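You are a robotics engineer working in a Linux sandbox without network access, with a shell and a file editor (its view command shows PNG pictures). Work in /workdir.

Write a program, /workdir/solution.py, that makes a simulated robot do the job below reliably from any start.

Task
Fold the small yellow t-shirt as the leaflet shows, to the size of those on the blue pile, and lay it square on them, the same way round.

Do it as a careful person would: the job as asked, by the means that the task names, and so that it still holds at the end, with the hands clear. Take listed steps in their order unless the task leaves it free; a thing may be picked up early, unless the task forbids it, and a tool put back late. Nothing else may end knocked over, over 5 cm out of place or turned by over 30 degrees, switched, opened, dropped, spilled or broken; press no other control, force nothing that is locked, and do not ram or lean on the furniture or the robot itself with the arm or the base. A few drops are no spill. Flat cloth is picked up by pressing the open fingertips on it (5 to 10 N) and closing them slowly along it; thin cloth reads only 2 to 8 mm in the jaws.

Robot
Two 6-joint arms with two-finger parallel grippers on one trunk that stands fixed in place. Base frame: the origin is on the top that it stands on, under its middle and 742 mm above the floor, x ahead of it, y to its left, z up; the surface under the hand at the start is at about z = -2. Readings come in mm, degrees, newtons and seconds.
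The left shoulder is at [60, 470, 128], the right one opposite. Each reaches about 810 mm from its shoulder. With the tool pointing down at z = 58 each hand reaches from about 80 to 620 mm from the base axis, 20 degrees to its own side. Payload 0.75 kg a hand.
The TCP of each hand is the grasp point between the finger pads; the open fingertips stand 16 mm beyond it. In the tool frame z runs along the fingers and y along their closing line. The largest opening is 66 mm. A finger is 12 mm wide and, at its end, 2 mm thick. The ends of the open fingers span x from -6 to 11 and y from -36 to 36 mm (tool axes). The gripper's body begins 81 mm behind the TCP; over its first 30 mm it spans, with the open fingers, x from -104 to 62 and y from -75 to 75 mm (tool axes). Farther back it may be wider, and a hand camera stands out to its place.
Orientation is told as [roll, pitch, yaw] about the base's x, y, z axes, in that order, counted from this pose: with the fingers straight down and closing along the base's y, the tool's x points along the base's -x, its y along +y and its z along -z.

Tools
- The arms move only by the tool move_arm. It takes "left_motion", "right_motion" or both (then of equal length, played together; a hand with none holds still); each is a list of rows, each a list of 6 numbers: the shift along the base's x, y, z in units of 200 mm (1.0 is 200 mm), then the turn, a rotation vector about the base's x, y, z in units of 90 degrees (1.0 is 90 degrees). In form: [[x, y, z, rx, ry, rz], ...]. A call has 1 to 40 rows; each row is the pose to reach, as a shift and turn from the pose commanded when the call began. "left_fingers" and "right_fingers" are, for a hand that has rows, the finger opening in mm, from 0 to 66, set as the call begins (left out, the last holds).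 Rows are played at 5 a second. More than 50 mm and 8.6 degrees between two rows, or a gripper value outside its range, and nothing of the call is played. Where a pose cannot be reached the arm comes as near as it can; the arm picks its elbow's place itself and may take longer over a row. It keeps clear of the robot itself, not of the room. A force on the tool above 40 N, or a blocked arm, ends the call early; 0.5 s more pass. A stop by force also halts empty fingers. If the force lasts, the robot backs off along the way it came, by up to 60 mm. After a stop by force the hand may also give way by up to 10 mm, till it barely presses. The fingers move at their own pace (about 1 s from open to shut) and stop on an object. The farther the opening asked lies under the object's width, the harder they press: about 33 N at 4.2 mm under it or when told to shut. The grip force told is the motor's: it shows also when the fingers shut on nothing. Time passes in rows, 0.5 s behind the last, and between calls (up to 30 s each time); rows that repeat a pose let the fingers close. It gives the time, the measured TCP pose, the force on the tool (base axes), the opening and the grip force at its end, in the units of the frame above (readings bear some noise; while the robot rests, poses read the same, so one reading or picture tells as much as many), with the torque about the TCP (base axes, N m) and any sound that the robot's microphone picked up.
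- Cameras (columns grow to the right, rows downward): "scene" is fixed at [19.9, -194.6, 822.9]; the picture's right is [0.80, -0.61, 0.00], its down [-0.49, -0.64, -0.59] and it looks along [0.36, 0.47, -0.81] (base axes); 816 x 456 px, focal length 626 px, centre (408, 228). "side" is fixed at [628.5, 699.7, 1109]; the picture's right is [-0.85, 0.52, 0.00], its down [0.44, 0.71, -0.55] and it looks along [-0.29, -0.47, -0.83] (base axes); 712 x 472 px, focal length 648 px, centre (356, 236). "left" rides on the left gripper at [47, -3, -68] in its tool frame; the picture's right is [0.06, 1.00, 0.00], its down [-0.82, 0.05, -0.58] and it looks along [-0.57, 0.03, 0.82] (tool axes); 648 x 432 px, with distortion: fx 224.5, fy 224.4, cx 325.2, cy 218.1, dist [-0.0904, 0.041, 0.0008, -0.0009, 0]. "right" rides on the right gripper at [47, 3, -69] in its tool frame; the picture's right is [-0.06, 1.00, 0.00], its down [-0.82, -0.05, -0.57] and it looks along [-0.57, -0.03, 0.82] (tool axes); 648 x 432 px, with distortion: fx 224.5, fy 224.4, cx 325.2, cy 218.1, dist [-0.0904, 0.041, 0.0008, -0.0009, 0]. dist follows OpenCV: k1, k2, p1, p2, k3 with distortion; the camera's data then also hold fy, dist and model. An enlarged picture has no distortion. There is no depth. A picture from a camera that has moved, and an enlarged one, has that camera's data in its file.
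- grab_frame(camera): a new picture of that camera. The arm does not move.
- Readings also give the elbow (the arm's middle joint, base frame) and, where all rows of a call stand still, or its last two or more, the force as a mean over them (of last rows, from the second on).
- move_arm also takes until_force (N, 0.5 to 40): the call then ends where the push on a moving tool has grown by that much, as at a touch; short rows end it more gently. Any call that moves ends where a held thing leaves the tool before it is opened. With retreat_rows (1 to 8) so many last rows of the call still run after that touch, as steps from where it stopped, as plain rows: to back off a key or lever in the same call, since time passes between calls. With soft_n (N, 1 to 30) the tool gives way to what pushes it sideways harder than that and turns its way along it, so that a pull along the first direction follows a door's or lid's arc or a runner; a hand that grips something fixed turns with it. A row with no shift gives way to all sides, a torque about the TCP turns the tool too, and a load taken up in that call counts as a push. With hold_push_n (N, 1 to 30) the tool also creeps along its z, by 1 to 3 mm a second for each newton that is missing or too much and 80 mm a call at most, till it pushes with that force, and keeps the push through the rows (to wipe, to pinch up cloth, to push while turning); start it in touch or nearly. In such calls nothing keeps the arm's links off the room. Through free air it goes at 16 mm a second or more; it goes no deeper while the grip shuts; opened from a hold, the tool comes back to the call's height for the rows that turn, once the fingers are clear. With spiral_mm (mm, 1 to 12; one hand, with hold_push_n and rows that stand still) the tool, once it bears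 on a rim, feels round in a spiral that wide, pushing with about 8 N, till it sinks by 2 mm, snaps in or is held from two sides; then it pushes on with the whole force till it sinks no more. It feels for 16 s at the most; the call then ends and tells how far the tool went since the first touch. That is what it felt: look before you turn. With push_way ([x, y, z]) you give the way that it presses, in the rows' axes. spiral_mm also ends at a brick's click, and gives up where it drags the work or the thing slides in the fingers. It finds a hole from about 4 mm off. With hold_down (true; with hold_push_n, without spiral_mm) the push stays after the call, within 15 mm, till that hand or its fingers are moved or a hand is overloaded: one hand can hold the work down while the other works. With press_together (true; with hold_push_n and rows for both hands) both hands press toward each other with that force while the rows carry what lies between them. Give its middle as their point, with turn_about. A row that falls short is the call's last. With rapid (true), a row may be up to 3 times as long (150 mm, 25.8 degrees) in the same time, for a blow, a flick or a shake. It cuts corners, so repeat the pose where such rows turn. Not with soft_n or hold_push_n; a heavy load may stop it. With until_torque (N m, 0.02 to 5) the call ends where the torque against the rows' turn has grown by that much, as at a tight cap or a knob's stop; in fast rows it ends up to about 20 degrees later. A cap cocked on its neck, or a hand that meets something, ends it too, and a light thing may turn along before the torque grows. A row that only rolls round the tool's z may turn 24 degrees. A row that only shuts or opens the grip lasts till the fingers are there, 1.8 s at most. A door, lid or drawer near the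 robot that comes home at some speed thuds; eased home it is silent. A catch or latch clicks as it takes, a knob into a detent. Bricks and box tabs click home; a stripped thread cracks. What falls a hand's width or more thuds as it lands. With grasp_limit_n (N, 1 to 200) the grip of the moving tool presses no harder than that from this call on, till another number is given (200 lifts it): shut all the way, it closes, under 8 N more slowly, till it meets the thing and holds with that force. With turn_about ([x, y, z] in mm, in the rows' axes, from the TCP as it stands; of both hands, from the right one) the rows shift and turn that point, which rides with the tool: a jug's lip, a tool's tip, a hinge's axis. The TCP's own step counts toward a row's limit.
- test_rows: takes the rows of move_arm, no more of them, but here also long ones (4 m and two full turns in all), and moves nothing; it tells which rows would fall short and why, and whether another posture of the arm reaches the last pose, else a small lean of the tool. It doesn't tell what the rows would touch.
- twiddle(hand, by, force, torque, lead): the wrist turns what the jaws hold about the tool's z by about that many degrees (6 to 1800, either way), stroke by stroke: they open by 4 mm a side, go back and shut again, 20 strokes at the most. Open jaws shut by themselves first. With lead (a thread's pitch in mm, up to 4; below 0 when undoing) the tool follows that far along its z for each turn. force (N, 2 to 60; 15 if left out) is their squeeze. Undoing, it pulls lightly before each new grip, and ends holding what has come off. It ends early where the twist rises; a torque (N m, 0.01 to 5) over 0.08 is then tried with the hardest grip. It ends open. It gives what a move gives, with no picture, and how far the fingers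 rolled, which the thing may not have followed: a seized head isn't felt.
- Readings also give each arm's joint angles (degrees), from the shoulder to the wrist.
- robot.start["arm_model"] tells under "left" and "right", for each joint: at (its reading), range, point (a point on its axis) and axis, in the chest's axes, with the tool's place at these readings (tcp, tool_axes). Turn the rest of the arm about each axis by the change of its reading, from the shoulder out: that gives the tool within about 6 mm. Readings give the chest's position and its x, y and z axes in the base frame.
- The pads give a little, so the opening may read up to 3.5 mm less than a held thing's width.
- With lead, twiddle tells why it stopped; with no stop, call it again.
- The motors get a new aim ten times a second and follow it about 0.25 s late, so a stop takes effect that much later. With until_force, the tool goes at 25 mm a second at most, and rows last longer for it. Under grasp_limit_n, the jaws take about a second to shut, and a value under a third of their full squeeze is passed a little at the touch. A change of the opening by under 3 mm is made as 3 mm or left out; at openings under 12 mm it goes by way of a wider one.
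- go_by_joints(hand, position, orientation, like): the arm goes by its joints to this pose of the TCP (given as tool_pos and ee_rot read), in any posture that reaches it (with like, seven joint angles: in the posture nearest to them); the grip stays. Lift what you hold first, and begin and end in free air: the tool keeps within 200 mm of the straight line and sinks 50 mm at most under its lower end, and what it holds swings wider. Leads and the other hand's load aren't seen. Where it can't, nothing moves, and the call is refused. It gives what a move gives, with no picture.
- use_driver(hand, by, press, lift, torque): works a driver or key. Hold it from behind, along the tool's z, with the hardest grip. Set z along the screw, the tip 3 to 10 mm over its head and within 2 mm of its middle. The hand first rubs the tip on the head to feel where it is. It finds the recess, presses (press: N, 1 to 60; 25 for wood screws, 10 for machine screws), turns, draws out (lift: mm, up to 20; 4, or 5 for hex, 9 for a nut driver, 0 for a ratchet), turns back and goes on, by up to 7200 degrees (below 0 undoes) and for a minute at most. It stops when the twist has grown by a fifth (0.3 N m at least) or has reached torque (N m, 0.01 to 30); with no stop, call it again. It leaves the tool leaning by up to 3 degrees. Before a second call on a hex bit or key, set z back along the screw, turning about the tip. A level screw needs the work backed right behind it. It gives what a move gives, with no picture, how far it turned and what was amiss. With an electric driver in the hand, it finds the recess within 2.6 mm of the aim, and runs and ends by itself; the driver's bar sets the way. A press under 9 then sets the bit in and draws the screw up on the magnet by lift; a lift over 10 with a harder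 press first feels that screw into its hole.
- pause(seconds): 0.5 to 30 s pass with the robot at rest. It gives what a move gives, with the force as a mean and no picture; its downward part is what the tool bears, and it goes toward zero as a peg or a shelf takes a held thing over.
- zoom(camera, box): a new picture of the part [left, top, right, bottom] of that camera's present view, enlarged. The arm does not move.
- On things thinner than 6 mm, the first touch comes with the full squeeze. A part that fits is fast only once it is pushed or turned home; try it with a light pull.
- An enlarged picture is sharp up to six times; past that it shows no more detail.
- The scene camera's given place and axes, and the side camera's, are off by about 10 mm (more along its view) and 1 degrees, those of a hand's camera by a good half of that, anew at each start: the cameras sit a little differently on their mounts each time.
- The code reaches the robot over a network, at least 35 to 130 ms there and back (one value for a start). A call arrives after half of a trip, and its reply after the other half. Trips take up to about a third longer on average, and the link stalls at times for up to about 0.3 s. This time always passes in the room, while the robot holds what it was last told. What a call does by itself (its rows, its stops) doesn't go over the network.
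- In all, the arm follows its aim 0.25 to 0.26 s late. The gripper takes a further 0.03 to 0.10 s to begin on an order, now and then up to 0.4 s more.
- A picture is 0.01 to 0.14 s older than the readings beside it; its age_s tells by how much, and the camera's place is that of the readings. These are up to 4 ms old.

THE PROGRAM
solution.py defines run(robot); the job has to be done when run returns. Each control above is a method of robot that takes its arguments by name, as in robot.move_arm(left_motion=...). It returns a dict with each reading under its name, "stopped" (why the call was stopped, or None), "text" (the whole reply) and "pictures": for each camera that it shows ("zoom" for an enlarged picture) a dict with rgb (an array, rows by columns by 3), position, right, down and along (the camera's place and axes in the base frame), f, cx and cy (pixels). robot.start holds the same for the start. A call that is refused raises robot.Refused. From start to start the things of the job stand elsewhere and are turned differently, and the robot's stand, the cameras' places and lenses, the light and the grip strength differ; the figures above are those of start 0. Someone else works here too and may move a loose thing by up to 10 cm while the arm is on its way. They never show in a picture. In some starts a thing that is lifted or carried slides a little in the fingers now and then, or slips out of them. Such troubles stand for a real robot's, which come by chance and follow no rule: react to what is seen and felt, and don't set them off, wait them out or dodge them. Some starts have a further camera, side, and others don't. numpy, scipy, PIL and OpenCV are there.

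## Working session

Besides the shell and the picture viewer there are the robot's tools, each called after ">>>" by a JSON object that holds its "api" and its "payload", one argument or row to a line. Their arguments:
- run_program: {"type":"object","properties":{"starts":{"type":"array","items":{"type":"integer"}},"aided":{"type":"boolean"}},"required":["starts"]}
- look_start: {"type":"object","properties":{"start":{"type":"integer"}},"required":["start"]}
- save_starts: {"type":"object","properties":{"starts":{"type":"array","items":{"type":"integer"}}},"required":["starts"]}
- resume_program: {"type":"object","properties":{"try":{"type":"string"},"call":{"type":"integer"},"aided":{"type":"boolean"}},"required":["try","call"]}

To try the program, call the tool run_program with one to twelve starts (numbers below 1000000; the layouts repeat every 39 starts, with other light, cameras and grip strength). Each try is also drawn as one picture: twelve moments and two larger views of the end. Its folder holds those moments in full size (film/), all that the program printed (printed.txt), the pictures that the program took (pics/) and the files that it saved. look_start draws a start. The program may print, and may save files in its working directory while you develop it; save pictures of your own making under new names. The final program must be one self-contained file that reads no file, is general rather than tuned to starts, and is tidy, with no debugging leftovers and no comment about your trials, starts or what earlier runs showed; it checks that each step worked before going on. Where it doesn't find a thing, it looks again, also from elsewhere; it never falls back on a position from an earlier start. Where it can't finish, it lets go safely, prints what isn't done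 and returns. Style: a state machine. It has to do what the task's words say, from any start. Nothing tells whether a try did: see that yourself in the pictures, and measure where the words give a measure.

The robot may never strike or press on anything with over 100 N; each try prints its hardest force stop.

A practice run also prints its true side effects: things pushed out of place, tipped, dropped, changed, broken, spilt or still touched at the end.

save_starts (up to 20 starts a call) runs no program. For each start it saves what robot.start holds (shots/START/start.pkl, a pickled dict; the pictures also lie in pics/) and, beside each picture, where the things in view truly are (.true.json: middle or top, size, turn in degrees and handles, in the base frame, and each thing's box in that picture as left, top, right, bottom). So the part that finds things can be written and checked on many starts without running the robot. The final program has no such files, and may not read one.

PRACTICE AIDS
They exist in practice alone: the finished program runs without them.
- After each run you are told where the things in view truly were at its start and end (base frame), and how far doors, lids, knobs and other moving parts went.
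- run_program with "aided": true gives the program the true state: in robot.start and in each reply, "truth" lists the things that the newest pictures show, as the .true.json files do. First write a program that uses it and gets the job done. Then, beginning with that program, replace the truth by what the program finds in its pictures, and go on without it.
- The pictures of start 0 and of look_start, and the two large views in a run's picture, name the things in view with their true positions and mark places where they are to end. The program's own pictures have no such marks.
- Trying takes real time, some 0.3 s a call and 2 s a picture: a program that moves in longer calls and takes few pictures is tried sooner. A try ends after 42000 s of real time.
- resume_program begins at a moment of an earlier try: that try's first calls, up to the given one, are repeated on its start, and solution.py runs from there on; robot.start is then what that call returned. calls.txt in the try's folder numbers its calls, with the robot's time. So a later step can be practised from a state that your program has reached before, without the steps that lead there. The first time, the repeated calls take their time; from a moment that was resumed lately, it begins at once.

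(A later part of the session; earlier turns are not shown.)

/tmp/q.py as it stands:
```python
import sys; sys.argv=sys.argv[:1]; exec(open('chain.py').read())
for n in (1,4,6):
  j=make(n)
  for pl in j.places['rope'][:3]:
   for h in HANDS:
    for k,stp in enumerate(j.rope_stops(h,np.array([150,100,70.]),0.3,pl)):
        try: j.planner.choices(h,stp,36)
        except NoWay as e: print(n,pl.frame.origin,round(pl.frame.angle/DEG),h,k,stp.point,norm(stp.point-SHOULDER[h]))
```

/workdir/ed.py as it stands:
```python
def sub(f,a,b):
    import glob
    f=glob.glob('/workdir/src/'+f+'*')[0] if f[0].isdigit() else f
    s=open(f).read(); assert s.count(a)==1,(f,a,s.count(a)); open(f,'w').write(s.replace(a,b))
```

```bash
cd /workdir && cat src/75_places.py; sed -n 1,300p src/80_job.py
```

```text
# ---------------------------------------------------------------- where there is room for the shirt

# A place for the shirt: the frame at the middle of the edge that the hands hold, pointing into the
# cloth, the sign of v on the left hand's side, and how awkward the place is.
Place = namedtuple("Place", "frame left cost")

# What a step needs of the table, in the shirt's frame: points that have to lie free, points that had
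# better lie free, pairs of points that the two hands pinch at once, the hands' room around those, and
# how far ahead of the robot's mast they have to be.
Need = namedtuple("Need", "body loose pairs room ahead", defaults=(36, 20))
ROOM = Grid((-200, -700), (700, 700), 4.0)


def both_sides(half):
    half = np.atleast_2d(half)
    return np.r_[half, half * [1, -1]]


def covering(half, side=None):
    """Points on and within this half of a rim, on one side or on both."""
    rim = along_polyline([(half[0][0], 0), *half, (half[-1][0], 0)], 25)
    points = np.concatenate([rim, *(rim[::2] * [1, share] for share in (0.15, 0.45, 0.72))])
    return points * [1, side] if side else both_sides(points)


def need_of_side(side, other_folded):
    body = np.r_[covering(HALF_BODY, side), covering(HALF_STRIP if other_folded else HALF_BODY, -side)]
    sleeve = along_polyline(SLEEVE, 25) * [1, side]
    return Need(body, sleeve if other_folded else both_sides(sleeve), [np.array([(28, 147), (335, 200)]) * [1, side]])


NEED_OF_HEM = Need(covering(HALF_STRIP), HALF_STRIP, [both_sides((9, 64))], 42, 30)
NEED_OF_PACKET = Need(covering(np.maximum(HALF_STRIP, [205, 0])), HALF_STRIP[1:], [both_sides((395, 64))], 75, 115)


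def free_room(boxes, table):
    """For each cell of the room's map, how far it is from where the boxes stand on the table."""
    points = at_height(ROOM.xy, table + 6)
    distance = np.minimum.reduce([box_distance(box, points) for box in boxes])
    return np.maximum(distance, 0) - ROOM.cell * ndimage.distance_transform_edt(distance <= 0)


def short_of(margin, field, points):
    """By how much the room falls short of the margin at the worst point of each set."""
    cells = np.clip((points - ROOM.low) / ROOM.cell + 0.5, 0, np.subtract(ROOM.shape, 1)).astype(int)
    return np.maximum(0, margin - field[cells[..., 0], cells[..., 1]].min(-1))


def stretch(pairs, near, far):
    """How far pairs of points, for the left and the right hand, lie outside this range from the shoulders."""
    reach = norm(pairs - [SHOULDER[hand][:2] for hand in HANDS])
    return (np.maximum(0, near - reach) + np.maximum(0, reach - far) / 2).sum(-1)


class Places:
    """Weighs the ways in which the shirt could lie on the table."""

    def __init__(self, planner, far_edge):
        plates = [box for box in ROBOT_PARTS if box.half[2] < 20]
        hard = [box for box in ROBOT_PARTS if box.half[2] >= 20] + [planner.things["leaflet"]]
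        self.hard = free_room(hard, planner.table)
        self.tall = np.minimum.reduce([self.hard, free_room([planner.things["pile"]], planner.table),
                                       ROOM.xy[..., 0] + 80])
        self.low = np.minimum(free_room(plates, planner.table), -far_edge.local(ROOM.xy)[..., 0])

    def awkward(self, need, origins, angle):
        """How badly the need is met with the shirt's frame at each of these origins."""
        body, loose, *pairs = (origins[:, None] + Frame((0, 0), angle).place(points)
                               for points in (need.body, need.loose, *need.pairs))
        cost = ((short_of(20, self.tall, body) / 14) ** 2 + (short_of(10, self.tall, loose) / 25) ** 2
                + (short_of(0, self.low, body) / 50) ** 2)
        for pair in pairs:
            cost += ((short_of(30, self.tall, pair) / 12) ** 2 + (short_of(need.room, self.hard, pair) / 12) ** 2
                     + (short_of(35, self.low, pair) / 20) ** 2 + (short_of(need.ahead, ROOM.xy[..., 0], pair) / 20) ** 2
                     + (np.minimum(stretch(pair, 195, 610), stretch(pair[:, ::-1], 195, 610)) / 28) ** 2)
        return cost

    def best(self, need, held, track, track_room, angles):
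        """Places from good to bad to lay the shirt at, holding it high at one point and low along a track."""
        places, origins = [], Grid((0, -280), (530, 290), 12.0).xy.reshape(-1, 2)
        for angle in angles * DEG:
            turned, cost = Frame((0, 0), angle), self.awkward(need, origins, angle)
            for left in [left for left in (1, -1) if left * turned.across[1] > -0.01]:
                high, *lows = (origins[:, None] + turned.place(both_sides(point)[::left]) for point in (held, *track))
                total = (cost + 0.5 * turned.across[0] ** 2 + (origins[:, 1] / 700) ** 2
                         + (stretch(high, 220, 620) / 35) ** 2 + np.max([
                             (stretch(low, 185, 680) / 12) ** 2 + (short_of(35, self.low, low) / 20) ** 2
                             + (short_of(30, self.tall, low) / 30) ** 2 + (short_of(track_room, self.hard, low) / 8) ** 2
                             for low in lows], 0))
                places.append(Place(Frame(origins[total.argmin()], angle), left, total.min()))
        return sorted(places, key=lambda place: place.cost)

    def for_rope(self):
        body = covering([(-100, 235), (0, 270), (100, 235)])
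        return self.best(Need(body, body[:1], [both_sides((u, 235)) for u in (-40, 40)]),
                         (0, 0), [(0, 235)], 36, np.arange(0, 360, 7.5))

    def for_spread(self, collar_far):
        """The free edge comes to lie on the side where the hem is wanted, with some room for the yoke."""
        loose = both_sides([(0, 255), (65, 210), (-45, 150), (-65, 100), (-85, 50), (-85, 0)])
        return self.best(Need(covering([(-15, 180), (320, 170)]), loose, [both_sides((270, 148))]),
                         (300, 235), [(5, 235), (45, 235), (85, 235)], 70, np.arange(-45, 46, 5) + 180 * collar_far)

    def for_flat(self, collar_far):
        need = Need(covering(HALF_BODY), both_sides(along_polyline(SLEEVE, 25)), [both_sides((8, 145))])
        return self.best(need, (SHIRT_LENGTH, 145), [(8, 145)], 0, np.arange(-30, 31, 5) + 180 * (not collar_far))

    def better(self, frame, need):
        """The frame to slide the shirt to for the next step, or None if that is not worth it."""
        shifts = Grid((-160, -240), (161, 241), 8.0).xy.reshape(-1, 2)
        middle, cloth = need.body.mean(0), np.r_[need.body, need.loose]
        rubbing = short_of(8, self.tall, frame.place(cloth))
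        best = (self.awkward(need, frame.origin[None], frame.angle)[0] - 0.7, None)
        for twist in np.arange(-42, 43, 6) * DEG:
            turned = Frame(frame.place(middle), frame.angle + twist)
            half_way = shifts[:, None] / 2 + Frame(turned.origin, frame.angle + twist / 2).place(cloth - middle)
            origins = turned.place(-middle) + shifts
            cost = (self.awkward(need, origins, turned.angle) + norm(shifts) / 200 + abs(twist)
                    + (max(0, abs(turned.along[1]) - 0.45) / 0.15) ** 2
                    + (np.maximum(0, short_of(8, self.tall, half_way) - rubbing) / 8) ** 2)
            best = min(best, (cost.min(), Frame(origins[cost.argmin()], turned.angle)), key=lambda found: found[0])
        return best[1]

# ---------------------------------------------------------------- the job

# The left hand's poses for the first look (the right's are mirrored): place, yaw, lean and its bearing.
FIRST_LOOKS = [((230, 250, 380), 0, 0, 0), ((290, 230, 330), 70, 10, 0), ((185, 235, 330), -60, 3, 0),
               ((220, 170, 280), -110, 10, 0), ((200, 200, 300), 0, 18, 90), ((170, 190, 280), 110, 10, 0),
               ((200, 190, 200), 30, 20, 0), ((230, 190, 300), 0, -12, 0)]
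MOST_ROUNDS = 12

Sight = namedtuple("Sight", "cloth image views")
Grasp = namedtuple("Grasp", "point ridge")

# Laying the shirt down with two hands: the fingers' opening for the pinch, the widest gap between the
# hands, how far the shirt hangs down, how much of it is trailed out flat, and the fingers' lean at the end.
Lay = namedtuple("Lay", "opening gap hang trail lean")
SPREAD, FLAT = Lay(36, 470, 310, 310, 0.0), Lay(32, 298, 410, 415, 0.4)

# A fold: the fingers' opening, the arc's rise as a share of its radius, the length that the round
# crease takes up, the height at which the fingers let go, and how far they then stroke on.
Fold = namedtuple("Fold", "opening rise allowance height comb")


def first_possible(attempt, options):
    """What the attempt gives for the first of the options that the arms can do."""
    for option in options:
        try:
            return attempt(option)
        except NoWay:
            continue
    raise NoWay("the arms can do it in none of the ways")


def abreast(middle, across, gap, z, ridges, strict, lean=(0.0, 0.0)):
    """Stops for two hands that hold an edge between them; across is the bearing from right to left."""
    return {hand: Stop(at_height(middle + SIDE[hand] * gap / 2 * heading(across), z), ridges[hand] + across, strict,
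                       False, lean) for hand in HANDS}


def by_hand(stops):
    return {hand: [pair[hand] for pair in stops] for hand in stops[0]}


def leftward(v):
    """The bearing of the line from the right hand to the left, counted so that it passes through +y."""
    return np.pi / 2 + wrap(bearing(v) - np.pi / 2)


class Job:
    """The state machine. Each state is a method that does one step, checks it and names the next state."""

    def __init__(self, robot):
        self.robot, self.hands = robot, Hands(robot)
        self.planner, self.arms = self.hands.planner, self.hands.arms
        self.leaflet = self.leaflet_home = self.pile = self.sight = self.hem = None
        self.pile_top, self.far_edge, self.rounds = 0.0, Frame((600, 0), 0.0), 0
        self.room, self.places, self.steps = None, {}, []
        self.last_held, self.last_lay, self.tail, self.folded = [], None, None, []
        self.undone = "the shirt is not spread out"

    def run(self):
        state = self.look_around
        while state:
            if state != self.assess:
                self.steps.append(state)
            try:
                state = state()
            except (Trouble, self.robot.Refused) as trouble:
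                state = self.recover(state, trouble)

    # ------------------------------------------------------------ getting to know the table

    def look_from(self, looks, take):
        views = []
        for point, yaw, lean, toward in looks:
            ways = {}
            for hand in HANDS:
                place = np.multiply(point, [1, SIDE[hand], 1])
                outward = azimuth(hand, place)
                axes = tool_axes(outward + SIDE[hand] * yaw * DEG, lean * DEG, outward + SIDE[hand] * toward * DEG)
                ways[hand] = [inverse(hand, place, axes)]
            self.hands.go(ways, OPEN, step=80)
            views += [take(hand) for hand in HANDS]
        return views

    def look_around(self):
        """Calibrates the hands' cameras, and finds the leaflet, the pile and the table."""
        hands = self.hands
        views = self.look_from(FIRST_LOOKS, self.arms.view)
        for hand in HANDS:
            own = [view for view in views if view.hand == hand]
            hands.fingers[hand], hands.white[hand] = finger_mask(own), table_white(own)
            for view in own:
                view.clear, view.white = ~grown(hands.fingers[hand], 3), hands.white[hand]
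        errors, points = calibrate(views, hands.fingers)
        if len(points) < 50:
            raise Trouble("the pictures do not agree")
        self.arms.errors = errors
        for view in views:
            view.correct(errors[view.hand])
        self.pile = find_pile(views, 30.0)
        self.pile_top = self.pile and height_of(self.pile, points)
        if self.pile_top is None:
            raise Trouble("the pile is not found")
        self.set_leaflet(find_leaflet(views, points, 0.0))
        self.look_at_pile()
        self.feel_table(is_yellow(mosaic(views, ROOM, 10.0)))
        self.set_leaflet(find_leaflet(views, points, self.planner.table))
        if self.leaflet is None:
            self.far_edge = find_far_edge(views, self.planner.table)
        return self.make_room

    def set_leaflet(self, frame):
        """Without a leaflet ahead, the hands keep out of the unseen room behind the robot."""
        self.leaflet = frame
        self.planner.things["leaflet"] = (leaflet_box(frame, self.planner.table) if frame else
                                          Box(np.array([-300, 0, 120]), np.eye(3), (200, 400, 150)))

    def look_at_pile(self):
        for _ in range(3):
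            view = self.view_of_pile()
            pile = find_pile([view], self.pile_top) or find_pile(self.look_from(FIRST_LOOKS[:4], self.hands.view),
                                                                 self.pile_top)
            if pile is None:
                continue
            moved, self.pile = norm(pile.frame.origin - self.pile.frame.origin), pile
            self.planner.things["pile"] = pile_box(pile, self.planner.table, self.pile_top + 5)
            if moved < 25 and pile.dent < 15:
                return
        raise Trouble("the pile is not found")

    def view_of_pile(self):
        middle = at_height(self.pile.frame.place((self.pile.length / 2, 0)), self.pile_top)
        nearer = "left" if middle[1] > 0 else "right"

        def view(option):
            hand, distance, quarters = option
            posture = looking(hand, middle, distance, self.pile.frame.angle + quarters * np.pi / 2)
            if self.planner.clearance(hand, body(hand, posture, OPEN)) < 15:
                raise NoWay("no room for the camera")
            self.hands.travel({hand: [posture], OTHER[hand]: [parked(OTHER[hand])]}, OPEN)
            return self.hands.view(hand)

        return first_possible(view, itertools.product((nearer, OTHER[nearer]), (400, 360, 320), (1, -1, 0, 2)))

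    def feel_table(self, shirt):
        """Each hand touches the bare table at a free spot."""
        room = Places(self.planner, Frame((370, 0), 0.0))
        free = np.minimum.reduce([room.tall, room.low + 30, ROOM.cell * ndimage.distance_transform_edt(~shirt) + 30])
        ways = {}
        for hand in HANDS:
            score = np.minimum(free, 90) - 0.1 * norm(ROOM.xy - [260, SIDE[hand] * 190])
            spot = ROOM.xy.reshape(-1, 2)[np.argmax(score - 100 * (SIDE[hand] * ROOM.xy[..., 1] < 110))]
            ways[hand] = [Stop(at_height(spot, self.pile_top - 30), azimuth(hand, spot), 1.0, True)]
        self.hands.press({hand: path[0] for hand, path in self.hands.plan_anew(ways, 30)[0].items()}, 30)
        self.hands.level = {hand: self.hands.tips(hand)[2] for hand in HANDS}
        self.planner.table = np.mean(list(self.hands.level.values()))
        self.hands.nudge(dict.fromkeys(HANDS, 80 * UP))

    def choose_places(self):
        self.room = Places(self.planner, self.far_edge)
        collar_far = self.pile.frame.along[0] < 0
        self.places = {"rope": self.room.for_rope(), "spread": self.room.for_spread(collar_far),
                       "flat": self.room.for_flat(collar_far)}

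    def make_room(self):
        """Sets the leaflet back for the time being if the shirt could not lie flat before it."""
        self.choose_places()
        if self.leaflet:
            now, back = self.leaflet, Frame((515, self.leaflet.origin[1]), 0.0)
            self.set_leaflet(back)
            gain = self.places["flat"][0].cost - Places(self.planner, self.far_edge).for_flat(False)[0].cost
            self.set_leaflet(now)
            if gain > 0.8:
                self.leaflet_home = self.leaflet_home or now
                self.slide_leaflet(back)
                self.choose_places()
        return self.assess

    def look_at_leaflet(self):
        views = []
        for looks in ([FIRST_LOOKS[4], FIRST_LOOKS[6], FIRST_LOOKS[7]], FIRST_LOOKS[:3]):
            views += self.look_from(looks, self.hands.view)
            frame = find_leaflet(views, points_in_space(views), self.planner.table)
            if frame:
                return self.set_leaflet(frame)
        raise Trouble("the leaflet is not found")

    def slide_leaflet(self, goal):
        """Takes the leaflet by its two side edges and slides it there, or as far as it goes lightly."""
        frames = [Frame(x[:2], x[2]) for x in np.linspace([*self.leaflet.origin, self.leaflet.angle],
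                                                          [*goal.origin, goal.angle], 5)]

        def way(hand, dip, skew, roll):
            finger = turn([0, 0, SIDE[hand] * skew]) @ [0, -SIDE[hand] * np.cos(dip), -np.sin(dip)]
            side = roll * unit(np.cross([1, 0, 0], finger))
            tool = np.column_stack([side, np.cross(finger, side), finger])
            path = []
            for frame, back in [(frames[0], 95), *((frame, 0) for frame in frames), (frames[-1], 70)]:
                card = spin(2, frame.angle) @ spin(1, CARD_LEAN)
                point = card @ ([0, SIDE[hand] * (CARD_HALF_WIDTH - 32), 105] - back * finger)
                path.append(inverse(hand, at_height(frame.origin, self.planner.table) + point, card @ tool))
            path = np.array(path)
            gap = self.planner.clearance(hand, body(hand, path[:1], 50)).min()
            return (min(joint_room(path).min(), 0.2) - 0.3 * skew - 0.02 * max(0, 10 - gap)
                    - 0.1 * abs(np.diff(path, axis=0)).max()), path

        paths = {hand: max((way(hand, dip * DEG, skew * DEG, roll) for dip in (22, 32) for skew in (0, 8, 16, 24)
                            for roll in (1, -1)), key=lambda found: found[0])[1] for hand in HANDS}
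        paths = {hand: np.clip(path, JOINT_LOW, JOINT_HIGH) for hand, path in paths.items()}
        self.hands.travel({hand: [shifted(hand, path[0], [-90, 0, 70]), path[0]] for hand, path in paths.items()}, 56)
        try:
            self.hands.go({hand: path[1:2] for hand, path in paths.items()}, step=20)
            self.hands.nudge(dict.fromkeys(HANDS, 0), 0, grasp_limit_n=14)
            held = self.leaflet.local(self.hands.middle())
            self.hands.go({hand: path[2:-1] for hand, path in paths.items()}, step=20, until_force=13)
            angle = bearing(self.hands.tips("left") - self.hands.tips("right")) - np.pi / 2
            self.set_leaflet(Frame(Frame(self.hands.middle(), angle).place(-held), angle))
        finally:
            self.hands.nudge(dict.fromkeys(HANDS, 0), 50, grasp_limit_n=200)
            self.hands.go({hand: [shifted(hand, self.arms.joints(hand), extra - 75 * self.arms.aim(hand)[1][:, 2])
                                  for extra in ([0, 0, 0], [-100, 0, 80])] for hand in HANDS})
        self.hands.travel({hand: [parked(hand)] for hand in HANDS}, OPEN)
        self.look_at_leaflet()

    # ------------------------------------------------------------ spreading the shirt out

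    def look(self, height=4.0):
        """The shirt from above, looked for farther afield if it is not in the middle."""
        views, aside = [], -40 * np.sign(self.pile.frame.origin[1])
        for x, y in ((245, 155), (330, 400), (180, 170)):
            self.hands.travel({hand: [looking(hand, np.array([x, aside + SIDE[hand] * y, 0]), 450,
                                              -SIDE[hand] * np.pi / 2)] for hand in HANDS}, OPEN)
            views += [self.hands.view(hand) for hand in HANDS]
            mask, seen = self.shirt_in(views, self.planner.table + height)
            if mask.sum() > 4000 and ((grown(mask, 3) & ~seen).sum() < 50 or len(views) == 6):
                self.sight = Sight(Outline(MAP, mask), mosaic(views, MAP, self.planner.table + height), views)
                return self.sight.cloth
        raise Trouble("the shirt is not found")

    def shirt_in(self, views, z):
        """The cells of the map that are yellow in all the views that show them well, and those shown."""
        mask, seen = True, False
        for view in views:
            image, clear = view.colours(MAP, z)
            clear &= unit(view.position - at_height(MAP.xy, z))[..., 2] > 0.62
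            mask, seen = mask & (is_yellow(image) | ~clear), seen | clear
        if self.leaflet:
            u, v = np.moveaxis(self.leaflet.local(MAP.xy), -1, 0)
            mask &= (u < 70) | (abs(v) > 1.3 * CARD_HALF_WIDTH)
        return grown(ndimage.binary_fill_holes(grown(largest_part(grown(mask & seen, -1)), 7)), -6), seen

    def print_shows(self, below=np.inf):
        """Whether the print on the chest shows, no farther from the hem than this."""
        inner = grown(self.sight.cloth.mask, -4) & (self.hem.local(MAP.xy)[..., 0] < below)
        foreign = ~is_yellow(self.sight.image) & (self.sight.image[..., 2] > 0.22)
        return grown(inner & foreign, -1).sum() > 25

    def assess(self):
        """Looks at how the shirt lies and chooses the step that opens it further."""
        self.rounds += 1
        if self.rounds > MOST_ROUNDS:
            return self.finish
        self.undone, self.folded = "the shirt is not spread out", []
        cloth = self.look()
        self.hem, likeness = find_hem(cloth)
        if likeness < 0.77 or cloth.area < 85000:
            return self.spread_by_ends if self.far_pairs() else self.string_out
        length = self.hem.local(cloth.rim)[:, 0].max()
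        if self.print_shows(length - 40):
            return self.turn_over
        if self.lies_flat() and self.hem.along @ self.pile.frame.along < -0.2:
            return self.assess if self.make_way(need_of_side(self.pile_side(), False), 150, 110) else self.fold_side
        if length < SHIRT_LENGTH - 30 and self.hem.along @ self.pile.frame.along < -0.2:
            if self.steps[-1] in (self.spread_by_sleeves, self.spread_by_ends):
                return self.smooth_yoke
            if self.steps[-1] == self.smooth_yoke and self.steps.count(self.smooth_yoke) > 2:
                return self.lay_by_hem
        return self.spread_by_sleeves

    def lies_flat(self):
        cloth = self.sight.cloth
        u, v = self.hem.local(cloth.rim).T
        shoulders = cloth.depth(self.hem.place(both_sides(along_polyline(HALF_BODY[1:], 15))))
        return (u.max() > SHIRT_LENGTH - 15 and shoulders.min() > -25 and min(v.max(), -v.min()) > HALF_HEM + (62 if self.rounds < 9 else 22))

    def ground(self, hand, point, reach=8):
        """The height of what cloth lies on around this point: the table, the pile or an arm's foot plate."""
        boxes = [self.planner.things["pile"], *(box for box in ROBOT_PARTS if box.half[2] < 20)]
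        return max([self.hands.level[hand], *(box.middle[2] + box.half[2] for box in boxes
                                              if box_distance(box, at_height(point, box.middle[2])) < reach)])

    def on_cloth(self, hand, grasp, strict=1.0, lean=(0.0, 0.0)):
        return Stop(at_height(grasp.point, self.ground(hand, grasp.point)), grasp.ridge, strict, True, lean)

    def pinch(self, paths, opening):
        cloth = self.sight.cloth
        nearest = {hand: cloth.rim[norm(cloth.rim - forward(hand, path[0])[0][:2]).argmin()]
                   for hand, path in paths.items()}
        return self.hands.pinch(paths, opening, {hand: cloth.inward(point)[0] for hand, point in nearest.items()})
```

```bash
cd /workdir && sed -n 300,630p src/80_job.py; cat exp/par.py exp/rest.py exp/e10.py exp/devjob.py exp/devtail.py
```

```text
    def corner(self, tip):
        inward = self.sight.cloth.inward(tip)[0]
        return Grasp(tip + 14 * inward, bearing(inward))

    def crowded(self, point):
        return min(200.0, 5 * max(0.0, 22 - ROOM.sample(np.minimum(self.room.tall, self.room.low), point)))

    def sleeve_tips(self):
        """The outermost corners of the sleeves, by the hand on whose side they lie."""
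        cloth, hem = self.sight.cloth, self.hem
        sides = {hand: SIDE[hand] * np.sign(hem.across[1]) for hand in HANDS}
        return {hand: self.corner(cloth.farthest(side * hem.across + 0.4 * hem.along, hem.place((300, side * 200)), 130))
                for hand, side in sides.items()}

    def far_pairs(self):
        """Pairs of sharp corners so far apart that they are ends of the shirt, other than those last held."""
        pairs, least = [], 375 if self.last_lay else 410
        corners = [(self.corner(tip), share) for tip, share in self.sight.cloth.tips()]
        for (a, share_a), (b, share_b) in itertools.permutations(corners, 2):
            span, leftness = norm(a.point - b.point), unit(a.point - b.point)[1]
            again = sum(min(norm(a.point - held), norm(b.point - held)) < 70 for held in self.last_held) == 2
            if span > least and not again and leftness > -0.2:
                cost = 400 * (share_a + share_b) + self.crowded(a.point) + self.crowded(b.point) - span - 20 * leftness
                pairs.append((cost, {"left": a, "right": b}))
        return [pair for _, pair in sorted(pairs, key=lambda found: found[0])]

    def rope_stops(self, hand, start, ridge, place):
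        """Lifts the shirt clear from the start and draws it out along the table."""
        side = place.left * SIDE[hand]
        too_far = max(0.0, norm(place.frame.place((0, -270 * side)) - SHOULDER[hand][:2]) - 630)
        top = at_height(place.frame.place((0, (too_far - 270) * side)), 535)
        end = at_height(place.frame.place((0, (too_far + 265) * side)), 40)
        self.last_held, self.last_lay, self.tail = [], None, top[:2]
        return [Stop(point, ridge, 0.02) for point in [*between(start, top, 7), top, *between(top, end, 9)]]

    def hang_from(self, grasps):
        """Hangs the shirt from the first of these corners in reach and lays it down lengthwise, away from the pile."""
        first = "left" if self.pile.frame.origin[1] < 0 else "right"

        def plan(option):
            grasp, hand, place = option
            down = self.on_cloth(hand, grasp, 0.5)
            above = down.point + 70 * UP
            stops = [down, Stop(above, grasp.ridge, 0.5), *self.rope_stops(hand, above, grasp.ridge, place)]
            return self.hands.plan_anew({hand: stops}, 36)[0]

        paths = first_possible(plan, itertools.product(grasps, (first, OTHER[first]), self.places["rope"][:3]))
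        self.hands.go(self.pinch(paths, 36), step=70)
        self.hands.let_go(paths)
        return self.assess

    def string_out(self):
        """Takes the corner that sticks out most, or that hung lowest, so that an end of the shirt comes out."""
        cloth = self.sight.cloth
        tips = sorted(cloth.tips(), key=lambda tip: self.crowded(self.corner(tip[0]).point) + (
            50 * tip[1] - norm(tip[0] - cloth.core()) if self.tail is None else 300 * tip[1] + norm(tip[0] - self.tail)))
        return self.hang_from([self.corner(tip) for tip, _ in tips])

    def turn_over(self):
        """Takes the sleeve next to the pile over to the other side, which turns the shirt face down."""
        return self.hang_from([self.sleeve_tips()["left" if self.pile.frame.origin[1] > 0 else "right"]])

    def lay_stops(self, place, ridges, gap, lay):
        """Lowers the hanging shirt so that it trails behind the hands and ends flat at the place."""
        flat = max(24, lay.hang - lay.trail + 20)
        track = [*np.linspace((lay.trail + 50, lay.hang + 50), (38, flat), 10), (8, 9)]
        pairs = [abreast(place.frame.place((u, 0)), leftward(place.left * place.frame.across), gap,
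                         self.planner.table + z, ridges, 0.1 if z > 150 else 1.0, lay.lean * place.frame.along * (z < 150))
                 for u, z in track]
        for hand, stop in itertools.chain(*(pair.items() for pair in pairs)):
            stop.point[2] = max(stop.point[2], self.ground(hand, stop.point, 25) + 9)
        return pairs

    def plan_lift(self, grasps, place, gap, lay, lean=(0.0, 0.0)):
        """Plans the whole of picking up two corners, drawing them apart and laying the shirt at the place."""
        line = grasps["left"].point - grasps["right"].point
        start = np.r_[grasps["right"].point + line / 2, leftward(line), min(gap, norm(line)), 70]
        end = np.r_[place.frame.place((lay.trail + 20, 0)), leftward(place.left * place.frame.across), gap, lay.hang + 50]
        ridges = {hand: grasps[hand].ridge - start[2] for hand in HANDS}
        shares = np.linspace(0, 1, 7)[:, None] ** [1.6, 1.6, 1.3, 1, 0.8]
        stops = [{hand: self.on_cloth(hand, grasps[hand], 1.0, lean) for hand in HANDS}]
        stops += [abreast(x[:2], *x[2:], ridges, 0.1) for x in start + shares * (end - start)]
        stops += self.lay_stops(place, ridges, lay.gap, lay)
        paths = self.hands.plan_anew(by_hand(stops), lay.opening)[0]
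        return {hand: path[:9] for hand, path in paths.items()}, ridges, place

    def lay_down(self, place, ridges, gap, lay):
        stops = self.lay_stops(place, ridges, gap, lay)
        self.hands.go(self.hands.plan_on(by_hand(stops)), step=60)
        self.hands.settle({hand: stop.point for hand, stop in stops[-1].items()})
        self.last_held = [self.hands.tips(hand)[:2] for hand in HANDS]
        self.last_lay, self.tail = lay, place.frame.place((lay.trail + 100, 0))
        self.hands.let_go(HANDS)
        return self.assess

    def spread_by_ends(self):
        return self.spread(self.far_pairs()[:4])

    def spread_by_sleeves(self):
        return self.spread([self.sleeve_tips()])

    def spread(self, pairs):
        """Hangs the shirt between the first of these pairs of corners in reach and lays it down broadside."""
        def plan(option):
            grasps, place = option
            return self.plan_lift(grasps, place, min(norm(grasps["left"].point - grasps["right"].point) - 15, 420), SPREAD)

        try:
            paths, ridges, place = first_possible(plan, itertools.product(pairs, self.places["spread"][:8]))
        except NoWay:
            return self.string_out
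        paths = self.pinch(paths, SPREAD.opening)
        self.hands.go({hand: [*path[:-1], 0.85 * path[-2] + 0.15 * path[-1]] for hand, path in paths.items()}, step=70)
        self.hands.draw_apart({hand: path[-1] for hand, path in paths.items()})
        return self.lay_down(place, ridges, min(self.hands.gap() + 2, SPREAD.gap), SPREAD)

    def smooth_yoke(self):
        """Holds the hem down with one hand, and with the other strokes out the shoulders that lie folded over."""
        length = self.hem.local(self.sight.cloth.rim)[:, 0].max()
        self.make_way(need_of_side(self.pile_side(), False), 150, 110)
        hem, self.last_lay = self.hem, None
        tracks = [np.full(5, 28), np.linspace(max(145, 2 * length - 460), self.WIPE_END, 5)]
        paths = self.share_out(tracks, lambda hand, track: [
            self.on_cloth(hand, Grasp(hem.place((u, 0)), hem.angle + self.WIPE_YAW), self.WIPE_STRICT * (u > 30) + .02) for u in track], self.WIPE_OPENING)
        self.hands.wipe(paths, self.WIPE_OPENING, 1, list(paths)[:1])
        return self.assess

    def lay_by_hem(self):
        """Hangs the shirt from the hem's corners and lays it flat, the same side up."""
        cloth, hem, grasps = self.sight.cloth, self.hem, {}
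        for hand in HANDS:
            side = SIDE[hand] * np.sign(hem.across[1])
            outward = unit(side * hem.across - hem.along)
            corner = cloth.farthest(outward, hem.place((0, side * HALF_HEM)), 45)
            grasps[hand] = Grasp(corner - self.HEM_INSET * outward, hem.angle + side * self.HEM_SLANT)
        try:
            paths, ridges, place = first_possible(
                lambda place: self.plan_lift(grasps, place, FLAT.gap - 20, FLAT, self.HEM_LEAN * hem.along), self.places["flat"][:5])
        except NoWay:
            return self.spread_by_sleeves
        paths = self.pinch(paths, FLAT.opening)
        gap = min(self.hands.gap() + 12, FLAT.gap)
        self.hands.go({hand: path[:-1] for hand, path in paths.items()}, step=70)
        return self.lay_down(place, ridges, gap, FLAT)

    # ------------------------------------------------------------ folding

    def arc(self, hand, start, crease, fold, ridge):
        """Stops that take a pinched edge over the crease."""
        u, v = crease.local(start)
        radius, level = -u - fold.allowance / 2, self.hands.level[hand]
        return [Stop(at_height(crease.place((u + radius * (1 - np.cos(angle)), v)),
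                               level + fold.height * angle / np.pi + (35 + fold.rise * radius) * np.sin(angle)),
                     ridge, 1.0, False, (0.6 * np.cos(angle) - 0.3) * crease.along) for angle in between(0, np.pi, 8)]

    def share_out(self, points, way, opening):
        """Joint paths for the easiest way to share out these points among the hands."""
        plans = []
        for hands in itertools.permutations(HANDS, len(points)):
            try:
                paths, cost = self.hands.plan_anew({hand: way(hand, point) for hand, point in zip(hands, points)}, opening)
            except NoWay:
                continue
            plans.append((cost, {hand: paths[hand] for hand in hands}))
        if not plans:
            raise NoWay("the hands cannot get at the shirt where it lies")
        return min(plans, key=lambda plan: plan[0])[1]

    def fold_over(self, points, crease, fold):
        hands, ridge = self.hands, crease.angle + self.RIDGE
        paths = self.share_out(points, lambda hand, point: [
            self.on_cloth(hand, Grasp(point, ridge), 3.0), *self.arc(hand, point, crease, fold, ridge)], fold.opening)
        self.pinch(paths, fold.opening)
        ways = {hand: self.arc(hand, hands.tips(hand), crease, fold, hands.ridge(hand)) for hand in paths}
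        hands.go(hands.plan_on(ways), step=35)
        hands.settle({hand: way[-1].point for hand, way in ways.items()})
        self.snap2()
        hands.let_uncurl(paths, fold.comb, crease.along)

    def make_way(self, need, u, v):
        """Slides the shirt, pressed on both sides at (u, v), if the next step has more room elsewhere."""
        now, goal = self.hem, self.room.better(self.hem, need)
        if goal:
            frames = [Frame(x[:2], x[2]) for x in np.linspace([*now.place((u, 0)), now.angle],
                                                              [*goal.place((u, 0)), goal.angle], 4)]
            self.hands.wipe(self.share_out([v, -v], lambda hand, across: [
                self.on_cloth(hand, Grasp(frame.place((0, across)), frame.angle), 0.1) for frame in frames], 24), 24, 3)
            self.hem = goal
        return goal is not None

    def pile_side(self):
        return np.sign(self.hem.local(self.pile.frame.origin)[1])

    def cuff(self, side):
        """Where to pinch the sleeve's end, clear of the things around it."""
        cloth = self.sight.cloth
        u, v = self.hem.local(cloth.rim).T
        room = ROOM.sample(np.minimum(self.room.tall, self.room.low + 10), cloth.rim)
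        return cloth.inside(cloth.rim[np.argmax(side * v - 0.2 * abs(u - 335)
                                                - 1.5 * np.maximum(0, 22 - room))], 10)

    def fold_side(self):
        """Folds one side in by the hem's corner and the cuff, beginning with the side next to the pile."""
        self.undone = "the sides are not folded in"
        cloth, hem = self.sight.cloth, self.hem
        side = -self.folded[0] if self.folded else self.pile_side()
        points = [self.cuff(side), cloth.inside(hem.place((28, side * HALF_HEM)), 8)]
        crease = Frame(hem.place((0, side * (self.pile.width - self.NARROWER) / 2)), hem.angle - side * (np.pi / 2 - self.TAPER))
        try:
            if self.SEQ and self.folded: raise NoWay("")
            self.fold_over(points, crease, self.SIDE_FOLD)
        except NoWay:
            if self.hands.holding:
                raise
            for point in points:
                self.fold_over([point], crease, self.SIDE_FOLD)
        self.folded.append(side)
        self.make_way(NEED_OF_HEM if len(self.folded) == 2 else need_of_side(-side, True), 200, 64)
        return self.check_side

    def check_side(self):
        """Finds the first crease anew, since the shirt is measured from it."""
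        cloth, first, half = self.look(7), self.folded[0], (self.pile.width - self.NARROWER) / 2
        rim = np.r_[along_polyline([(20, first * half), (340, first * (half + 340 * self.TAPER))], 10), along_polyline([(0, -70), (0, 70)], 16)]
        self.hem, depths = cloth.fit(self.hem, rim)
        if np.median(abs(depths)) > 6:
            raise Trouble("the side did not fold straight")
        return self.fold_hem if len(self.folded) == 2 else self.fold_side

    def fold_hem(self):
        self.undone = "the hem is not folded up"
        cloth = self.sight.cloth
        strip = self.strip = fit_block(cloth, self.hem.angle)
        crease = Frame(strip.frame.place((strip.length - self.pile.length + self.SHORTER, 0)), strip.frame.angle)
        self.fold_over([cloth.inside(strip.frame.place((0, side * 62)), 9) for side in (1, -1)], crease, self.HEM_FOLD)
        self.hem = strip.frame
        self.make_way(NEED_OF_PACKET, 300, 64)
        return self.carry_to_pile

    def carry_stops(self, packet, grips, across):
        """Stops that take all layers at the shoulders, hang the packet up and lay it on the pile the other side up."""
        pile, top, frame = self.pile.frame, self.pile_top, packet.frame
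        left = np.sign(frame.across[1])
        first, last = leftward(left * frame.across), leftward(-left * pile.across)
        gap, off = across[0] - across[1], left * np.mean(across)
        hang = frame.local(np.mean(grips, 0))[0] - self.CARRY_OPENING / 2
        ridges, tilt = dict.fromkeys(HANDS, 0.0), self.TILT
        stops = [{hand: Stop(at_height(grip, self.hands.level[hand] + self.CARRY_OPENING / 2 * np.sin(tilt)), first,
                             3.0, True, slope=-tilt * frame.along) for hand, grip in zip(HANDS, grips)}]
        high = top + hang + 35
        for share in (0.15, 0.45, 0.75, 1):
            stops.append(abreast(frame.place((hang - 0.7 * hang * share ** 1.5, off)), first, gap, high * share,
                                 ridges, 2.0, (0.8 * share - 0.6) * frame.along))
        begin, end = frame.place((0.3 * hang, off)), pile.place((self.TOUCH, -off))
        for x in between([*begin, first], [*end, last], 5):
            clear_of_mast = np.sqrt(max(0, 1 - (x[1] / 210) ** 2)) * 150
            stops.append(abreast(np.array([max(x[0], clear_of_mast or x[0]), x[1]]), x[2], gap, high, ridges, 2.0,
                                 -0.5 * pile.along))
        for share in np.linspace(0, 1, 8):
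            u, z = self.TOUCH + (hang + self.BEYOND - self.TOUCH) * share, top + 20 + (hang - 20 - self.SINK) * (1 - share ** 1.25)
            stops.append(abreast(pile.place((u, -off)), last, gap, z, ridges, 3.0, -0.6 * pile.along))
        return stops

    def carry_to_pile(self):
        """Hangs the packet from its collar end, which keeps its folds shut, and lays it on the pile."""
        self.undone = "the shirt is not on the pile"
        self.look_at_pile()
        hands, cloth = self.hands, self.look(10)
        packet = self.packet = fit_block(cloth, self.hem.angle)
        u, v = packet.frame.local(cloth.rim).T

        def plan(across):
            grips = [packet.frame.place((u[abs(v - place) < 5].max() - self.CARRY_INSET, place))
                     for place in np.sign(packet.frame.across[1]) * np.array(across)]
            stops = self.carry_stops(packet, grips, across)
            return stops, hands.plan_anew(by_hand(stops), self.CARRY_OPENING)[0]

        stops, paths = first_possible(plan, [(64, -64), (69, -69), (40, -70), (70, -40)])
        paths = hands.pinch(paths, self.CARRY_OPENING, dict.fromkeys(HANDS, -packet.frame.along))
        hands.go({hand: path[:2] for hand, path in paths.items()})
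        self.snap()
        hands.go({hand: path[2:9] for hand, path in paths.items()})
        hands.settle({hand: stop.point for hand, stop in stops[9].items()})
        self.snap()
        hands.go({hand: path[9:] for hand, path in paths.items()}, step=30)
        hands.settle({hand: stop.point for hand, stop in stops[-1].items()})
        self.snap()
        hands.let_uncurl(HANDS, OPEN, self.pile.frame.along)
        return self.check_pile

    def check_pile(self):
        views = [self.view_of_pile()]
        z = self.pile_top + 20
        hull = cv2.convexHull(np.float32(MAP.xy[self.shirt_in(views, z)[0]]))[:, 0]
        self.sight = Sight(Outline(MAP, MAP.fill(hull)), mosaic(views, MAP, z), views)
        self.packet = fit_block(self.sight.cloth, self.pile.frame.angle)
        return self.finish

    # ------------------------------------------------------------ ending

    def recover(self, state, trouble):
        """Puts down whatever is held and gets the hands clear, so that the job can go on from a new look."""
        print("%s: %s" % (state.__name__, str(trouble)[:60]))
        hands = self.hands
        try:
            holders = sorted((hand for hand in hands.holding if self.arms.opening(hand) >= 0.5),
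                             key=lambda hand: SIDE[hand] * self.pile.frame.origin[1])[:1]
            hands.holding = set(holders)
            hands.let_go([hand for hand in HANDS if hand not in holders])
            for hand in holders:
                hands.travel({OTHER[hand]: [parked(OTHER[hand])]})
                hands.go(first_possible(lambda place: hands.plan_on(
                    {hand: self.rope_stops(hand, hands.tips(hand) + 30 * UP, 0.0, place)}), self.places["rope"][:4]), step=70)
                hands.let_go([hand])
        except (Trouble, self.robot.Refused):
            hands.holding = set()
            self.arms.play({hand: [shifted(hand, self.arms.joints(hand), 40 * UP)] for hand in HANDS}, 30)
        return self.assess if self.places else None

    def finish(self):
        if self.leaflet_home:
            self.look_at_leaflet()
            self.slide_leaflet(self.leaflet_home)
        self.hands.travel({hand: [parked(hand)] for hand in HANDS}, OPEN)


class Par(Job):
    SIDE_FOLD=Fold(32,.5,40,18,50); HEM_FOLD=Fold(32,.6,40,30,50); NARROWER=26; TAPER=.022; SHORTER=-5; TILT=.15; CARRY_OPENING=54; CARRY_INSET=21; TOUCH=-5; SINK=5; LAY_LEAN=.9; BEYOND=18
    SEQ=False; RIDGE=np.pi/2; WIPE_END=375; WIPE_YAW=0; WIPE_STRICT=1.; WIPE_OPENING=50
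    def snap2(s):
        note('  tools',*[(np.int_(100*s.arms.pose(h)[1][:,2]),np.int_(100*s.arms.pose(h)[1][:,1])) for h in HANDS]); [s.hands.view(h) for h in HANDS if s.HANDSNAP]
    HANDSNAP=False; HEM_INSET=11; HEM_SLANT=np.pi/4; HEM_LEAN=.4
    def snap(s):
        s.robot.grab_frame(camera='scene'); s.snap2(); s.robot.shirt()
    def blk(s,name,b,ref=None):
        note('BLOCK',name,b.frame.origin if ref is None else ref.local(b.frame.origin),round(wrap(b.frame.angle-(ref.angle if ref else 0))/DEG,1),np.array(b[1:]))
    def fold_hem(s):
        try: return Job.fold_hem(s)
        finally: s.blk('strip',s.strip)
    def make_way(s,*a):
        f=s.hem; r=Job.make_way(s,*a); g=s.hem
        if r: note('NOTE slide',f.origin,round(f.angle/DEG),'to',g.origin,round(g.angle/DEG))
        return r
    def check_pile(s):
        s.blk('packet',s.packet)
        try: n=Job.check_pile(s)
        finally: s.show(s.sight.image)
        s.blk('laid',s.packet,s.pile.frame); s.blk('pile',s.pile); return n
import re as _re
def restore(s,run):
    d='/workdir/runs/'+run; cal=_pk.load(open(d+'/cal.pkl','rb')); s.arms.errors,s.hands.white,s.hands.fingers=cal[:3]
    t=[l for l in open(d+'/notes.txt') if l.startswith('places')][-1].replace('np.float64','').replace('None','0 0 0'); x=[float(v) for v in _re.findall(r'-?\d+\.?\d*',t[t.index('level'):])]
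    s.hands.level=dict(left=x[0],right=x[1]); s.planner.table=(x[0]+x[1])/2
    s.pile=Block(Frame(np.array(x[2:4])-x[5]/2*heading(x[4]*DEG),x[4]*DEG),*x[5:9]); s.pile_top=x[9]; s.planner.things['pile']=pile_box(s.pile,s.planner.table,s.pile_top+5)
    s.set_leaflet(Frame(x[10:12],x[12]*DEG) if x[10] else None); s.far_edge=Frame((600 if x[10] else 450,0),0.); s.choose_places()
    for h in HANDS:
        p,A=s.arms.command[h]; s.arms.doubt[h]=5.
STARTS=[1288,1291,1293,1299,1306,1310,1323,1287,1295,1289,1303,1320]
class Dev(Par):
    def __init__(s,r):
        Par.__init__(s,r); k=STARTS.index(START) if START in STARTS else 0
        s.variant=k%2; s.RIDGE=0 if k%3==1 else np.pi/2; s.SEQ=k%3==2; note('NOTE ridge',s.RIDGE,'seq',s.SEQ)
    def smooth_yoke(s):
        s.WIPE_YAW,s.WIPE_OPENING=[(0,50),(np.pi/2,20)][s.variant%2]; note('NOTE wipe',s.variant%2); s.variant+=1
        return Par.smooth_yoke(s)

class DevLog(Dev):
    def show(s,im):
        n=s.robot.n; cv2.imwrite(f'o{n:03d}.png',np.uint8(np.clip(im[::-1,::-1,::-1]*210,0,255))[30:470,40:-60]); keep(f'o{n:03d}',(s.robot.shirt(),np.float16(im)))
    def look(s,*a):
        c=Dev.look(s,*a); s.show(s.sight.image); return c
    def choose_places(s):
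        Dev.choose_places(s); note('places',{k:(v[0].frame.origin,round(v[0].frame.angle/DEG),round(v[0].cost,1)) for k,v in s.places.items()},'level',s.hands.level,'pile',s.pile.frame.place((s.pile.length/2,0)),round(s.pile.frame.angle/DEG),np.array([*s.pile[1:],s.pile_top]),'leaflet',s.leaflet and (s.leaflet.origin,round(s.leaflet.angle/DEG)))
        keep('cal',(s.arms.errors,s.hands.white,s.hands.fingers,None))
    def assess(s):
        n=Dev.assess(s); h,l=find_hem(s.sight.cloth); note('ROUND',s.rounds,'area',int(s.sight.cloth.area),'like',round(l,2),'len',h and h.local(s.sight.cloth.rim).max(0),'print',h and s.print_shows(),'->',n.__name__); return n
    def recover(s,state,t):
        note('TROUBLE',state.__name__,t,_tb.format_exc().split('\n')[3:-2:2] if isinstance(t,NoWay) else ''); return Dev.recover(s,state,t)
def run(robot): DevLog(robot).run()

# ======== development only
import pickle as _pk, time as _tm, os as _os, sys as _sys, traceback as _tb
np.set_printoptions(precision=1,suppress=True,linewidth=220)
START=int(_os.getcwd().split('start')[-1].split('_')[0]) if 'start' in _os.getcwd() else 0
_LOG=[]
def note(*a):
    with open('notes.txt','a') as f: print(*a,file=f)
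def keep(name,obj): _pk.dump(obj,open(name+'.pkl','wb'))
class Proxy:
    def __init__(s,r): s.r=r; s.start=r.start; s.Refused=r.Refused; s.t0=_tm.time(); s.truth=r.start.get('truth',[]); s.n=0
    def __getattr__(s,name):
        def call(**kw):
            o=getattr(s.r,name)(**kw); s.n+=1
            pics=o.get('pictures') or {}
            for c,p in pics.items(): cv2.imwrite(f'c{s.n:03d}_{c}.png',np.ascontiguousarray(p['rgb'][...,::-1]),[cv2.IMWRITE_PNG_COMPRESSION,1])
            _LOG.append((name,kw,{**o,'pictures':{c:{k:v for k,v in p.items() if k!='rgb'} for c,p in pics.items()}}))
            if o.get('truth'): s.truth=o['truth']
            if name=='move_arm':
                hs=[h for h in HANDS if h+'_motion' in kw]
                note(f"#{s.n} {o['time']:.1f}s/{_tm.time()-s.t0:.0f} rows {len(kw[hs[0]+'_motion'])}",*[f"{h[0]}:{read_pose(o,h)[0].round().astype(int)} F{np.array(o[h+'_ft_force'])} w{o[h+'_gripper_width']}/{o[h+'_finger_force']:.0f}" for h in hs],(o['stopped'] or '')[:70])
                for l in o['text'].split('\n'):
                    if not any(k in l for k in('left_','right_','chest','time:','joints allow','stopped in')): note('   !!',l)
            elif pics: note(f'#{s.n} pic',*pics)
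            return o
        return call
    def shirt(s):
        for t in s.truth:
            if 'yellow' in t['name']:
                note('  truth own',np.int_(t['own_corners']).tolist(),'neck',t['neck'],'open',t['lies_open'],'top',t['top_z'],{k:v for k,v in t.items() if k not in('own_corners','neck','lies_open','top_z','name','centre','corners','box')}); return t
_run=run
def run(robot):
    p=Proxy(robot)
    try: _run(p)
    except Exception: note(_tb.format_exc()); print(_tb.format_exc()[-90:])
    finally: keep('log',_LOG)
```

```bash
cd /workdir && cat chain.py ed.py && python3 - <<'E'
from ed import sub
sub('45',"(-80, -66, -54, -44, -36, -28, -20, -10, 0, 10, 20, 28, 36, 44, 54, 66, 80)","(-95, -80, -66, -54, -44, -36, -28, -20, -10, 0, 10, 20, 28, 36, 44, 54, 66, 80, 95)")
sub('80',"SHOULDER[hand][:2]) - 630)","SHOULDER[hand][:2]) - 605)")
E
sed -i 's/for n in (1,4,6):/for n in range(39):/' /tmp/q.py; time python3 /tmp/q.py 2>&1 | tail -20
```

```text
# plans the chain spread..carry in each layout with drawn outlines, no pictures
import sys; _a=sys.argv[1:]; __name__='y'; exec(open('exp/lay.py').read()); import traceback as tb
def note(*a): pass
exec(open('exp/par.py').read()); Rot=Rotation
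st=pickle.load(open('shots/0/start.pkl','rb')); sym=lambda T:np.r_[np.array(T),np.array(T)[::-1]*[1,-1]]
HF=np.array([(0,155),(245,155),(243,205),(318,252),(375,155),(425,50)]); H2=HALF_STRIP
class R:
    class Refused(Exception): pass
    start=st
    def __init__(s): s.o=dict(st,pictures={}); s.lim=0
    def move_arm(s,**kw):
        o=s.o=dict(s.o); o['stopped']=None
        for h in HANDS:
            if h+'_motion' in kw:
                p0=np.array(o[h+'_tool_pos']); r0=Rot.from_euler('xyz',o[h+'_ee_rot'],degrees=True)
                for r in np.array(kw[h+'_motion'])[-1:]:
                    o[h+'_tool_pos']=list(p0+200*r[:3]); o[h+'_ee_rot']=list((Rot.from_rotvec(r[3:]*np.pi/2)*r0).as_euler('xyz',degrees=True))
                P=read_pose(o,h)[0]; o[h+'_ft_force']=[0,0,12*(P[2]<s.job.ground(h,P))]
                if h+'_fingers' in kw: o[h+'_gripper_width']=max(3,kw[h+'_fingers'])
        return o
Arms.pressed=lambda *a:None
class C(Par):
    def look(s,*a): s.sight=Sight(Outline(MAP,MAP.fill(s.f.place(s.shape))),None,None); return s.sight.cloth
    def snap(s): s.tools.append([s.arms.pose(h)[1] for h in HANDS])
    def snap2(s): pass
    def look_at_pile(s): pass
    def make_way(s,*a):
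        r=Job.make_way(s,*a)
        if r: s.f=Frame(s.hem.origin+rng.normal(0,5,2),s.hem.angle+rng.normal(0,.03)); s.out+=' >(%d %d %d)'%(*s.f.origin,s.f.angle/DEG)
        return r
    def fold_over(s,p,c,f):
        Job.fold_over(s,p,c,f); s.out+=' F%d'%len(p)
        if f is s.HEM_FOLD: s.shape=sym([(208,90),(408,90),(425,50)])
        else: s.half[np.sign(s.f.local(c.origin)[1])]=H2; s.shape=np.r_[s.half[1],s.half[-1][::-1]*[1,-1]]
def make(n):
    pile,leaf,l2,P,room=setup(n,500); r=R(); j=r.job=C(r); j.planner.things=P.things; j.pile,j.pile_top,j.leaflet=pile,35,l2; j.hands.level=dict.fromkeys(HANDS,0.); j.out=''; j.tools=[]
    j.far_edge=Frame((600 if leaf else 455,0),0); j.choose_places(); old=j.hands.plan_anew
    j.arms.play({h:[parked(h)] for h in HANDS}); return j
def one(n):
    global rng; rng=np.random.default_rng(n)
    if scene(n%39)[0] is None: return
    j=make(n%39); g=j.places['spread'][0].frame; j.hem=j.f=Frame(g.place((300,0)),g.angle+np.pi); j.shape=sym([(0,155),(240,155),(300,245)]); j.look(); t=time.time()
    try:
        j.smooth_yoke(); j.shape=sym(HF); j.half={1:HF,-1:HF}; j.look(); j.hem=j.f; s=j.fold_side
        while s!=j.check_pile: s=s()
        j.out+=' '+' '.join('['+' '.join('%d/%d/%d'%(np.arcsin(T[k][:2,2]@fr.across*np.sign(fr.across[1]))/DEG,np.arctan2(T[k][:2,2]@j.pile.frame.along,-T[k][2,2])/DEG,np.arcsin(T[k][:2,1]@fr.across)/DEG) for T,fr in zip(j.tools,[j.f,j.pile.frame,j.pile.frame]))+']' for k in(0,1))
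    except Trouble as e: j.out+=' !! %s %s'%(e,[f.name for f in tb.extract_tb(e.__traceback__)][1:])
    print(n,'%.0fs'%(time.time()-t),j.out,flush=True)
if _a:
    import multiprocessing as mp
    ns=list(range(39)) if _a==['all'] else list(map(int,_a)); k=int(__import__('os').fork()>0)
    for n in ns[k::2]: one(n)
    if k: __import__('os').wait()
def sub(f,a,b):
    import glob
    f=glob.glob('/workdir/src/'+f+'*')[0] if f[0].isdigit() else f
    s=open(f).read(); assert s.count(a)==1,(f,a,s.count(a)); open(f,'w').write(s.replace(a,b))
8 [252. 200.] 292 right 7 [237.7 194.1 535. ] 798.9025185799776
13 [276. 104.] 232 right 6 [167.6 187.2 535. ] 780.4537994149649
13 [276. 104.] 232 right 7 [167.6 187.2 535. ] 780.4537994149649
13 [276. 104.] 52 right 6 [167.6 187.2 535. ] 780.4537994149649
13 [276. 104.] 52 right 7 [167.6 187.2 535. ] 780.4537994149649
13 [300. 116.] 45 right 6 [231.7 184.3 535. ] 789.4292387926002
13 [300. 116.] 45 right 7 [231.7 184.3 535. ] 789.4292387926002
15 [240. 116.] 232 right 6 [141.7 191.4 535. ] 780.8827946662442
15 [240. 116.] 232 right 7 [141.7 191.4 535. ] 780.8827946662442
15 [240. 116.] 52 right 6 [141.7 191.4 535. ] 780.8827946662442
15 [240. 116.] 52 right 7 [141.7 191.4 535. ] 780.8827946662442
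Traceback (most recent call last):
  File "/tmp/q.py", line 3, in <module>
    j=make(n)
  File "<string>", line 36, in make
  File "<string>", line 8, in setup
  File "/workdir/src/65_room.py", line 80, in pile_box
    return Box(at_height(pile.frame.place((pile.length / 2, 0)), (table + top) / 2), spin(2, pile.frame.angle),
                         ^^^^^^^^^^
AttributeError: 'NoneType' object has no attribute 'frame'
real	1m2.262s
user	0m58.314s
sys	0m3.842s
```

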